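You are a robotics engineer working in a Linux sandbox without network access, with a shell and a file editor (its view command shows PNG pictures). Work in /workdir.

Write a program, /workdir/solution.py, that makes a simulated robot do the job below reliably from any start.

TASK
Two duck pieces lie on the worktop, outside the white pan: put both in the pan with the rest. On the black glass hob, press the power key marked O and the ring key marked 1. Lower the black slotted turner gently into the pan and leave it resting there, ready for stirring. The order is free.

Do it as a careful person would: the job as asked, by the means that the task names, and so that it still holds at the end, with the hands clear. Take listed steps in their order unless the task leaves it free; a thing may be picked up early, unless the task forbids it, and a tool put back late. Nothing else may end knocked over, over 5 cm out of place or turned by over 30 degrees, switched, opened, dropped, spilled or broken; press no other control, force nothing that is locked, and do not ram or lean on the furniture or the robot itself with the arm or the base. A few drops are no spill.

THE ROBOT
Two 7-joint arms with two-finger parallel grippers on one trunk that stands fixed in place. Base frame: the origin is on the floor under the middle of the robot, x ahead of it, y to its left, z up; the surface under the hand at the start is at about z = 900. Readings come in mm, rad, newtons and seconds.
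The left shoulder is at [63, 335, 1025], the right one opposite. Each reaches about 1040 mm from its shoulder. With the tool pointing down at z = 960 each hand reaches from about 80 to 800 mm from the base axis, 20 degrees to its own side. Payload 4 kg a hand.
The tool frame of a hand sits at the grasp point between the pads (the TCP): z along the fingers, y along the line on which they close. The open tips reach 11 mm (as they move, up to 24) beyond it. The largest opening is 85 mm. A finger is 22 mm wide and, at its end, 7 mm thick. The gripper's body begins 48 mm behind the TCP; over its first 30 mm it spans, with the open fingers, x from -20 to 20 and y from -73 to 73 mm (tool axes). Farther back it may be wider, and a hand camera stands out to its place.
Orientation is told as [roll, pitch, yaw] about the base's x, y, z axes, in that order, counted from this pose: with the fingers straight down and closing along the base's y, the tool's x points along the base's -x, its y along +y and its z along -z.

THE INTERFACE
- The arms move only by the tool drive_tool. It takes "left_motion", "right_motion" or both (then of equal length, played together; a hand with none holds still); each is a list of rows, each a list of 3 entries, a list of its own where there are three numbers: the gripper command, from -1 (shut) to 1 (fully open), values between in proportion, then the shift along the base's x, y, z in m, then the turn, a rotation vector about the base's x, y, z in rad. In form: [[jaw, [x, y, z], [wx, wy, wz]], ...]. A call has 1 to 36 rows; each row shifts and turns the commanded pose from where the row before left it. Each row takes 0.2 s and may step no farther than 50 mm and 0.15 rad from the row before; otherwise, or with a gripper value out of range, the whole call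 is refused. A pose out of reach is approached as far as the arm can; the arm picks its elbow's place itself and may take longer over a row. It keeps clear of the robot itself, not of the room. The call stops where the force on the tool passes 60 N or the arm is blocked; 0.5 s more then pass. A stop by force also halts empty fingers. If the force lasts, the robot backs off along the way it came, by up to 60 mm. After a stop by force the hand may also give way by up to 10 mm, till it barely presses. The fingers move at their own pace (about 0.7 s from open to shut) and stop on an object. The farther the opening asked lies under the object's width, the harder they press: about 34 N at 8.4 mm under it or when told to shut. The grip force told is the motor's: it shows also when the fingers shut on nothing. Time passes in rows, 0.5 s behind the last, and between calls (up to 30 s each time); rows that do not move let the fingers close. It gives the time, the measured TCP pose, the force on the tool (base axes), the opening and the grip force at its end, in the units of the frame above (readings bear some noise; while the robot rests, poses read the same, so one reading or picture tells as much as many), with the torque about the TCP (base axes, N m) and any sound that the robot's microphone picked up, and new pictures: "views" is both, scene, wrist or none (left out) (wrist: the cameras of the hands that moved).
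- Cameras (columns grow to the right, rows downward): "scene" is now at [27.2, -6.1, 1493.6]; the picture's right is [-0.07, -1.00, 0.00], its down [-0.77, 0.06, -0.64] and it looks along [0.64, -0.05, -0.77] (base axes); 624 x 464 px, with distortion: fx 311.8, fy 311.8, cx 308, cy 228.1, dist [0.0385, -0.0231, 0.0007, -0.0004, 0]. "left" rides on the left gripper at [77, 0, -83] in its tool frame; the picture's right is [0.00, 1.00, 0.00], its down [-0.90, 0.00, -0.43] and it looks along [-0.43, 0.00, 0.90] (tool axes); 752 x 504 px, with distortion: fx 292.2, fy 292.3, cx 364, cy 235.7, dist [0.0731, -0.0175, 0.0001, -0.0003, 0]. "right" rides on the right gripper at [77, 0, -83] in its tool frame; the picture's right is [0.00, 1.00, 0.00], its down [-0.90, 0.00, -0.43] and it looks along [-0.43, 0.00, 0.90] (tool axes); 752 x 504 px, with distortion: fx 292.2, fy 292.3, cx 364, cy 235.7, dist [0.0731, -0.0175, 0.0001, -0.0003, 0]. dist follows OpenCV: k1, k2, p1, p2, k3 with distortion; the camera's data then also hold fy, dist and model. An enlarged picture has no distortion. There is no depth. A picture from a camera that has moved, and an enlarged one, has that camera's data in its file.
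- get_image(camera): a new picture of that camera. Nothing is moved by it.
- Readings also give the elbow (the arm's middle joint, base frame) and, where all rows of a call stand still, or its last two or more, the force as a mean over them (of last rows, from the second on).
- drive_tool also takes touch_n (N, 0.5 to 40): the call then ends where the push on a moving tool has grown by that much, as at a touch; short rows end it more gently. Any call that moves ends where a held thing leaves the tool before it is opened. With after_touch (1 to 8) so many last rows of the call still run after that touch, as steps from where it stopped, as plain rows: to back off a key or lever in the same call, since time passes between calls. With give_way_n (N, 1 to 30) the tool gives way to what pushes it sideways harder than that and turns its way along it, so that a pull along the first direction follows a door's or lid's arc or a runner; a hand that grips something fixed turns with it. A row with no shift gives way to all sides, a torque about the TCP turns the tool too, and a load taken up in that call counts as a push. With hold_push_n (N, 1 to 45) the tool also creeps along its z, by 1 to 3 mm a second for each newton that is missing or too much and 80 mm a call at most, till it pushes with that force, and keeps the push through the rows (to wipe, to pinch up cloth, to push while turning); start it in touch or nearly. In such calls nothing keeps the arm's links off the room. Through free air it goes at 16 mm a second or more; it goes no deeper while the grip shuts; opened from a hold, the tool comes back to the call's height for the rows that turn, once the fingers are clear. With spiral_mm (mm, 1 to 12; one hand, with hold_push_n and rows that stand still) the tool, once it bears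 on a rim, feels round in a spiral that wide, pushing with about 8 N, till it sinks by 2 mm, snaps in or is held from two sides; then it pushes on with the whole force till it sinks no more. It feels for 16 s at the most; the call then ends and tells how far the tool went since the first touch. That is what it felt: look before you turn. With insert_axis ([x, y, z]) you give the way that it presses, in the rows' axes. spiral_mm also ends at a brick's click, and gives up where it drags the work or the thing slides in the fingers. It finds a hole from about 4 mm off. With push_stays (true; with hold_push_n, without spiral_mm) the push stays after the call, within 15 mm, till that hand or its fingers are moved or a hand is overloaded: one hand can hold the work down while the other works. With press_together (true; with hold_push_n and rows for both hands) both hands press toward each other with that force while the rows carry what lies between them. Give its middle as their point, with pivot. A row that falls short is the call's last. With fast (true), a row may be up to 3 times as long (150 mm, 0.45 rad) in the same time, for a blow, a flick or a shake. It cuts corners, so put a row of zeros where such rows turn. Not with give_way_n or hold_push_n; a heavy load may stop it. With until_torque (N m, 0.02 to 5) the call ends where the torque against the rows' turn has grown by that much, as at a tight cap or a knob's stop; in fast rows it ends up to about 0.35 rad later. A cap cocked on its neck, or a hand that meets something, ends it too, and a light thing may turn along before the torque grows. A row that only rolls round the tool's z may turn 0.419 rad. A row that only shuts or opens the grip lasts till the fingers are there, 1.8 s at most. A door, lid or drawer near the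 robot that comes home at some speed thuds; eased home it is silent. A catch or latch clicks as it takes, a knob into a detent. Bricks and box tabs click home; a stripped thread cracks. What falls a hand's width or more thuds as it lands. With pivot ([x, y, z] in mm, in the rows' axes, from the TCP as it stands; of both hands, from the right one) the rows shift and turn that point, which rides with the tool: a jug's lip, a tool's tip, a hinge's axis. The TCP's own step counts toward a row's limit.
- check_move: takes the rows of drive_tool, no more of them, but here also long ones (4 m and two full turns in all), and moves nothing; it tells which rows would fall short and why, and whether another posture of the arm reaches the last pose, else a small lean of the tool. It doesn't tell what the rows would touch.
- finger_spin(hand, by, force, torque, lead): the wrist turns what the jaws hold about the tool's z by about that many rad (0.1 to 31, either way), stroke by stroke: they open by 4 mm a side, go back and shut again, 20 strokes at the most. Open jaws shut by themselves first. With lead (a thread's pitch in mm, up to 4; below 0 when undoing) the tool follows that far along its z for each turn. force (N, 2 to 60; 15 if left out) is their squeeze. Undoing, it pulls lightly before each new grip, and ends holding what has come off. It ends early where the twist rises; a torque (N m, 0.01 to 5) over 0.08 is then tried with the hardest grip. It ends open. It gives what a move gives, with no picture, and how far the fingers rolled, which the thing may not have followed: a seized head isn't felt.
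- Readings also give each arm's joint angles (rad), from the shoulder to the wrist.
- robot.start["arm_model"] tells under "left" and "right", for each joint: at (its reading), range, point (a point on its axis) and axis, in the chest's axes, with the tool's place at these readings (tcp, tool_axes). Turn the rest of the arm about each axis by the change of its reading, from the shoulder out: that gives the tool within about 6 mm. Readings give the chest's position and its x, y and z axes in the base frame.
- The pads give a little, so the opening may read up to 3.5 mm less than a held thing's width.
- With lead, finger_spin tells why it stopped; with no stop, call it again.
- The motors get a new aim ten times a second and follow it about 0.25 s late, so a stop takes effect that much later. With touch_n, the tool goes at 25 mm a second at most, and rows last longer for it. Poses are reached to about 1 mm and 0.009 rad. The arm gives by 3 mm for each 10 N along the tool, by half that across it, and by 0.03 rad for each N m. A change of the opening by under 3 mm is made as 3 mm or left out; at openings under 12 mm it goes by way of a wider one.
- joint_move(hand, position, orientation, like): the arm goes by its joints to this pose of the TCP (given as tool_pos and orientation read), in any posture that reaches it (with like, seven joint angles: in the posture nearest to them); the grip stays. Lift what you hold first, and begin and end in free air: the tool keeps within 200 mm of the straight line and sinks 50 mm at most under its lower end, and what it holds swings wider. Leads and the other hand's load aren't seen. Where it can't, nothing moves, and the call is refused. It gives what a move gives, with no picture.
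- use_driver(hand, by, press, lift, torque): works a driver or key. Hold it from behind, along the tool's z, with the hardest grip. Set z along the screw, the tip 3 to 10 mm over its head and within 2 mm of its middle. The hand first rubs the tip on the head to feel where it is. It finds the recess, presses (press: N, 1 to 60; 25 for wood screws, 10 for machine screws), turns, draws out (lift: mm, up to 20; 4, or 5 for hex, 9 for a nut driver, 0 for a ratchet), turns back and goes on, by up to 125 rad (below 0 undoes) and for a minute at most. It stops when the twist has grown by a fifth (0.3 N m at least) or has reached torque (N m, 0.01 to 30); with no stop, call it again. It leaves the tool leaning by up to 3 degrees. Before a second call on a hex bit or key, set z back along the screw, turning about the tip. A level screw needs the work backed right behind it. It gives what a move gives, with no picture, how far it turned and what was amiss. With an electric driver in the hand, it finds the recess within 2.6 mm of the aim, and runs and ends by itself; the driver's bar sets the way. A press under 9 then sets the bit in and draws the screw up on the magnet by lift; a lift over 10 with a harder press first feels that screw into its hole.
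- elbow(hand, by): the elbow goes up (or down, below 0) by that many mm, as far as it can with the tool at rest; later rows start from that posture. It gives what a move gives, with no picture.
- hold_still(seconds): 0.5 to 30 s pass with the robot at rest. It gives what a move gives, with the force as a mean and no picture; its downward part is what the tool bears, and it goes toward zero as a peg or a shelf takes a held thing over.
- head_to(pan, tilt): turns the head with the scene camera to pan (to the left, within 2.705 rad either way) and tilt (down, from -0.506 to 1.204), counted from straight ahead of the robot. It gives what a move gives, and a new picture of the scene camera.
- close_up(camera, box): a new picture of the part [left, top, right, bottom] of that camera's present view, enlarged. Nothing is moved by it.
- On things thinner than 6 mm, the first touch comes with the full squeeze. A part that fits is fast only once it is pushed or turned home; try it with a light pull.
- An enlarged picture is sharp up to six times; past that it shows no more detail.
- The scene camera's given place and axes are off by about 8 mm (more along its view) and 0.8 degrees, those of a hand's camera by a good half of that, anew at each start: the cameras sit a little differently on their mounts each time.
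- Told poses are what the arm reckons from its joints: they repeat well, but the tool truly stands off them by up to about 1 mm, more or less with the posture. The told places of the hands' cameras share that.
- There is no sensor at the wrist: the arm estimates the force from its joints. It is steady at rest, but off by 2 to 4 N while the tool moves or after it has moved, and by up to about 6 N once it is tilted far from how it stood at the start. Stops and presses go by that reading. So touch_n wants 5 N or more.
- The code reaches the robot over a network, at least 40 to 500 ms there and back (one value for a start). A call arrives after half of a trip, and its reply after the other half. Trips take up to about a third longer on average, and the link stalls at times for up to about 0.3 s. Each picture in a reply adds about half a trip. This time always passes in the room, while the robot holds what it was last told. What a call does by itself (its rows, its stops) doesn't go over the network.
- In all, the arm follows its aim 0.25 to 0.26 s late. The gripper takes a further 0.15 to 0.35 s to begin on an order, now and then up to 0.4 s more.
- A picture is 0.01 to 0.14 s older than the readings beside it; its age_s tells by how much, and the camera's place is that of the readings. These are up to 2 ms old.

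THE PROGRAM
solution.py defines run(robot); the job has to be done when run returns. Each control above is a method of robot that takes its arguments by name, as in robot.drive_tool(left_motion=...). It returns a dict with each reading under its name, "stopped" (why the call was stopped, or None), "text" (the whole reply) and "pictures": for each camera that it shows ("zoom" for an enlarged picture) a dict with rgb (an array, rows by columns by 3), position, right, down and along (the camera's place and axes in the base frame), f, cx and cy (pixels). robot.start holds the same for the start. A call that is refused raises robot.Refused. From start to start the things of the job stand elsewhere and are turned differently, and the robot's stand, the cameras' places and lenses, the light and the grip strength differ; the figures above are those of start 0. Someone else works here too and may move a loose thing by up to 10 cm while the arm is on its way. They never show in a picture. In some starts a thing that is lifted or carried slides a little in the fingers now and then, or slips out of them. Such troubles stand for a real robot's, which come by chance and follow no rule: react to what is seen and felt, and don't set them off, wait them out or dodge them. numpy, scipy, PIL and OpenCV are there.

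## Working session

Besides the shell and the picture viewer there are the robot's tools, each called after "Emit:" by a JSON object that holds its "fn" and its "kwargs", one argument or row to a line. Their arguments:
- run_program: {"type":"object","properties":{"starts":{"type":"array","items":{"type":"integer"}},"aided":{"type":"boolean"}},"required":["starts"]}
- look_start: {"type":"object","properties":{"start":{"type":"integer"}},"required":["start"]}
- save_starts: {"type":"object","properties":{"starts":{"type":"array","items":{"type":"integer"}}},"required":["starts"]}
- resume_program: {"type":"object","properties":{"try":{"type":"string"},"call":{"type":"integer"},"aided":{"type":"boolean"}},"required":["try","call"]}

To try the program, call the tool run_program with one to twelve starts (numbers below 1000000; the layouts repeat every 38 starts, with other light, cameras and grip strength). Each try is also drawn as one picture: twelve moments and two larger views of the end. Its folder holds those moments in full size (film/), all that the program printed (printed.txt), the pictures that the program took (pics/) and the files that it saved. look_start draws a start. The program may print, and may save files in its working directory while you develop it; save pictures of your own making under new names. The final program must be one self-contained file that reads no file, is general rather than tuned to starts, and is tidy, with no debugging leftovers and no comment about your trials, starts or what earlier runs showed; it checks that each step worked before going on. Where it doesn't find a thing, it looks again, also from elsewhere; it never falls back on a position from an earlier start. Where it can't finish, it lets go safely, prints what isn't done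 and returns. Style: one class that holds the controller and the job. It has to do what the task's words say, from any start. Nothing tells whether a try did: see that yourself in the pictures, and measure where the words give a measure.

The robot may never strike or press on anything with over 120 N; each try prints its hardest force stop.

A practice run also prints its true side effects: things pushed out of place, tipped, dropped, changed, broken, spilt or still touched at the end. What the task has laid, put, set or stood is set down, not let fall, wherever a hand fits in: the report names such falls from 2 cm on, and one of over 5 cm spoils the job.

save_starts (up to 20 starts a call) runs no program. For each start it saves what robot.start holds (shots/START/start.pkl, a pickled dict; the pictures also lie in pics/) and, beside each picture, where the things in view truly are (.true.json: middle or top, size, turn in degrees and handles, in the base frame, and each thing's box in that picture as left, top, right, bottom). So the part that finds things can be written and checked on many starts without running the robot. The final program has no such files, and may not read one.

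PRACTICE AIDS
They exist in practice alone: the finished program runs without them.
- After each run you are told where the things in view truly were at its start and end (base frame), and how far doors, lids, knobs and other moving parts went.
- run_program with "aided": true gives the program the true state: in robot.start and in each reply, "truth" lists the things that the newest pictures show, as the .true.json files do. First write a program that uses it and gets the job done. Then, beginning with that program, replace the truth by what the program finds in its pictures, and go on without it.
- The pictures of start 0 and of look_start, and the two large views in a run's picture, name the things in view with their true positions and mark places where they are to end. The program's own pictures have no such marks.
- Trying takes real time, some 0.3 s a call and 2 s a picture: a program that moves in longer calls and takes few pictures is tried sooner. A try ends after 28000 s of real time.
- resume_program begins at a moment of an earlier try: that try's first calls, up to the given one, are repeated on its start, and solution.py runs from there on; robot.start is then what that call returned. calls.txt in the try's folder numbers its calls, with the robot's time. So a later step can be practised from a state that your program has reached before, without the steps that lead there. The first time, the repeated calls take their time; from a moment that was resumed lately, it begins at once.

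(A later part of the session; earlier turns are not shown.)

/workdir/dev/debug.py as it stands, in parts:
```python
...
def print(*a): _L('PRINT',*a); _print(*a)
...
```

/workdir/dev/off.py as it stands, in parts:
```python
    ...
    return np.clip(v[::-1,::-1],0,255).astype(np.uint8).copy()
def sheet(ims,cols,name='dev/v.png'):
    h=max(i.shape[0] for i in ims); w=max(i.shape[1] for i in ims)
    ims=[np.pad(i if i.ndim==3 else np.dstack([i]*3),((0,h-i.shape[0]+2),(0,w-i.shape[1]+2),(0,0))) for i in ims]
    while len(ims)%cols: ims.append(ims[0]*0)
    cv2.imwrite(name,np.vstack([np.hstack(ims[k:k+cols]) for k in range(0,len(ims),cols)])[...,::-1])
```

```bash
cd /workdir && cat > dev/t38.py <<'E'
import glob,sys,cv2,numpy as np
run=sys.argv[1]
tiles=[]
for d in sorted(glob.glob(f'runs/{run}_start*'),key=lambda d:int(d.split('start')[1])):
    z=sorted(glob.glob(d+'/pics/*_zoom.png'))
    r=[p for p in sorted(glob.glob(d+'/pics/*_right.png')) if p<z[0]]
    a=cv2.imread(z[-1]); a=cv2.resize(a,(400,int(400*a.shape[0]/a.shape[1])))
    a=cv2.resize(a,(400,130))
    b=cv2.imread(r[-2])[30:400,130:620]; b=cv2.resize(b,(400,300))
    t=np.vstack([b,a]); cv2.putText(t,d.split('start')[1]+' z%d'%len(z),(5,22),0,.8,(0,255,0),2)
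    tiles.append(t)
while len(tiles)%4: tiles.append(tiles[0]*0)
cv2.imwrite('dev/v.png',np.vstack([np.hstack(tiles[i:i+4]) for i in range(0,len(tiles),4)]))
E
python3 dev/t38.py 037
```

```text
(no output)
```

View /workdir/dev/v.png

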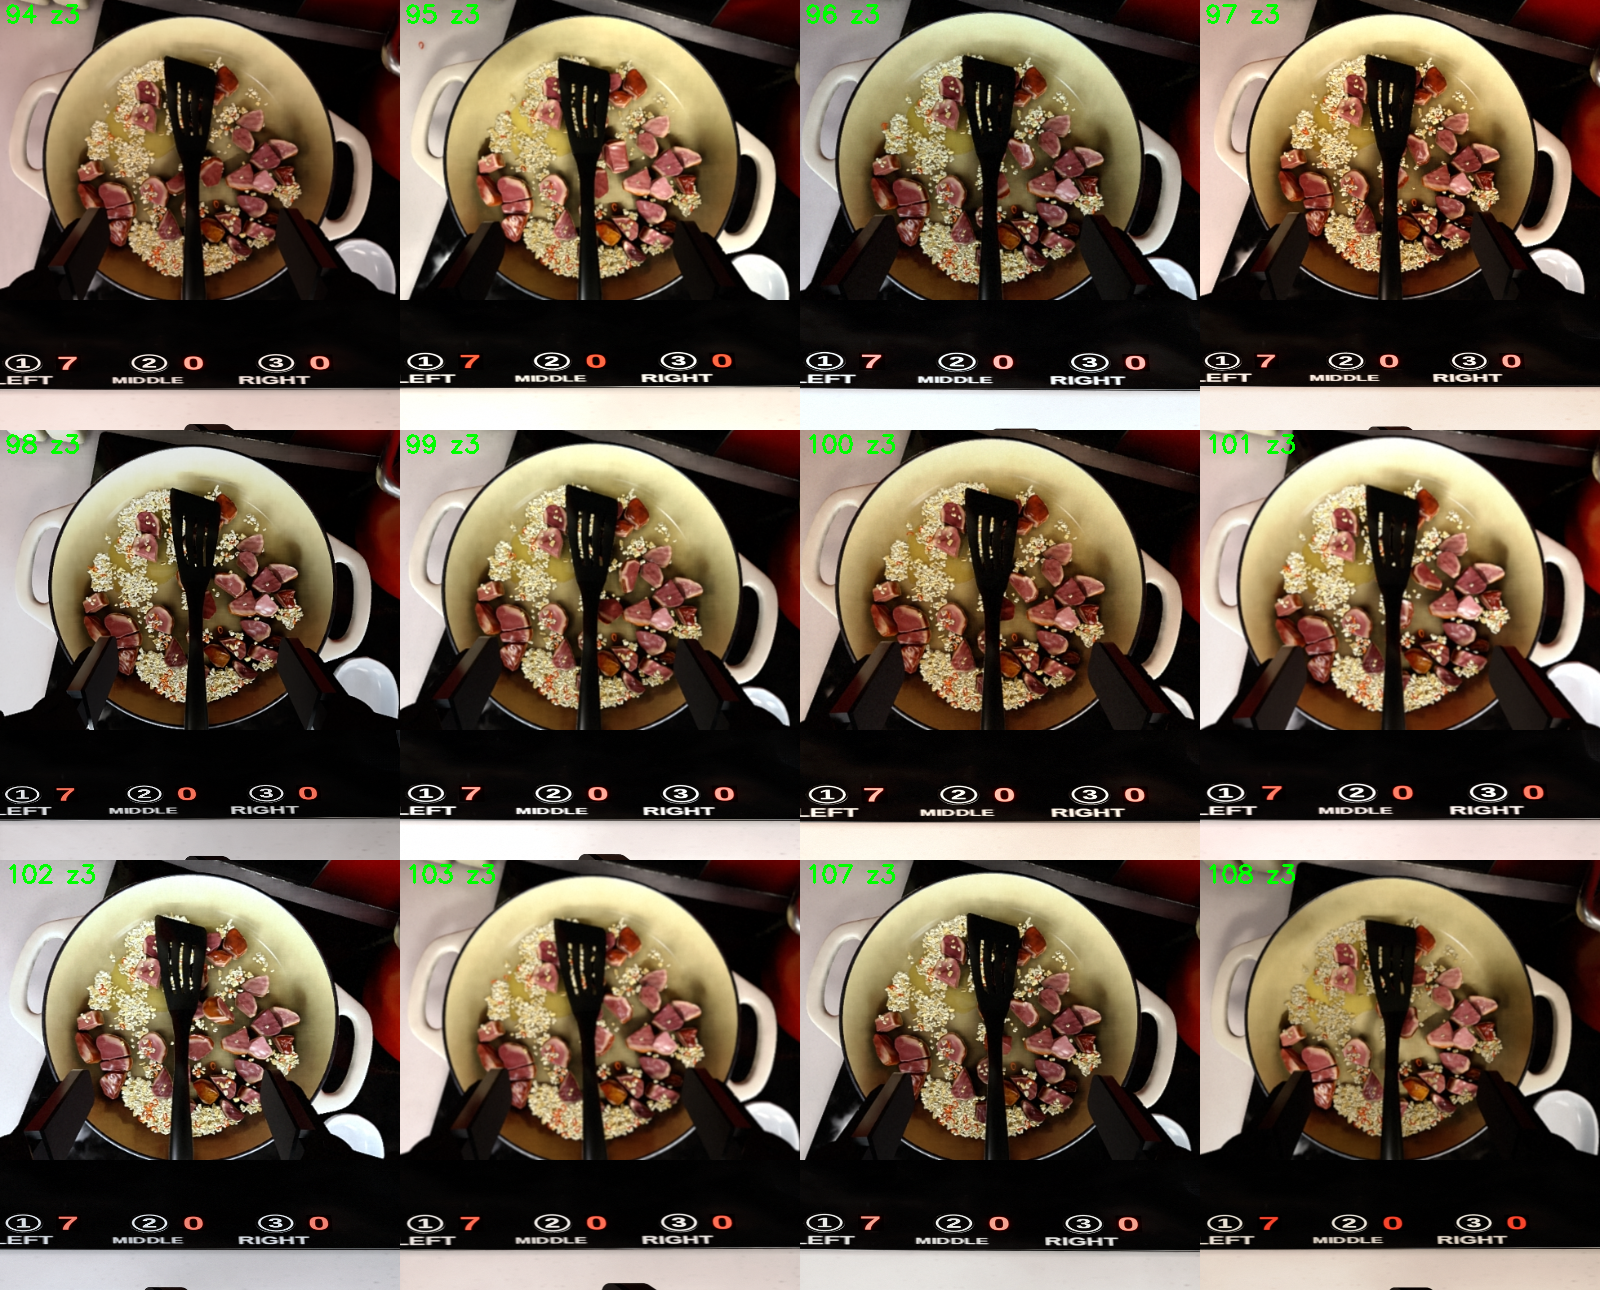

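```bash
cd /workdir && python3 - <<'E'
import cv2,numpy as np,glob
d='runs/037_start95/pics/'
ims=[cv2.imread(d+n+'_right.png') for n in ('012','044','084','113')]
for im,n in zip(ims,('012','044','084','113')): cv2.putText(im,n,(5,22),0,.8,(0,255,0),2)
cv2.imwrite('dev/v.png',np.vstack([np.hstack(ims[:2]),np.hstack(ims[2:])]))
d='runs/037_start96/pics/'
L=sorted(glob.glob(d+'*_left.png')); print(L)
ims=[cv2.resize(cv2.imread(p),(564,378)) for p in L[2:8]]
for im,n in zip(ims,L[2:]): cv2.putText(im,n[-12:],(5,22),0,.8,(0,255,0),2)
while len(ims)<6: ims.append(ims[0]*0)
cv2.imwrite('dev/v2.png',np.vstack([np.hstack(ims[:3]),np.hstack(ims[3:])]))
E
```

```text
['runs/037_start96/pics/000_left.png', 'runs/037_start96/pics/008_left.png', 'runs/037_start96/pics/092_left.png', 'runs/037_start96/pics/095_left.png', 'runs/037_start96/pics/109_left.png', 'runs/037_start96/pics/111_left.png']
```

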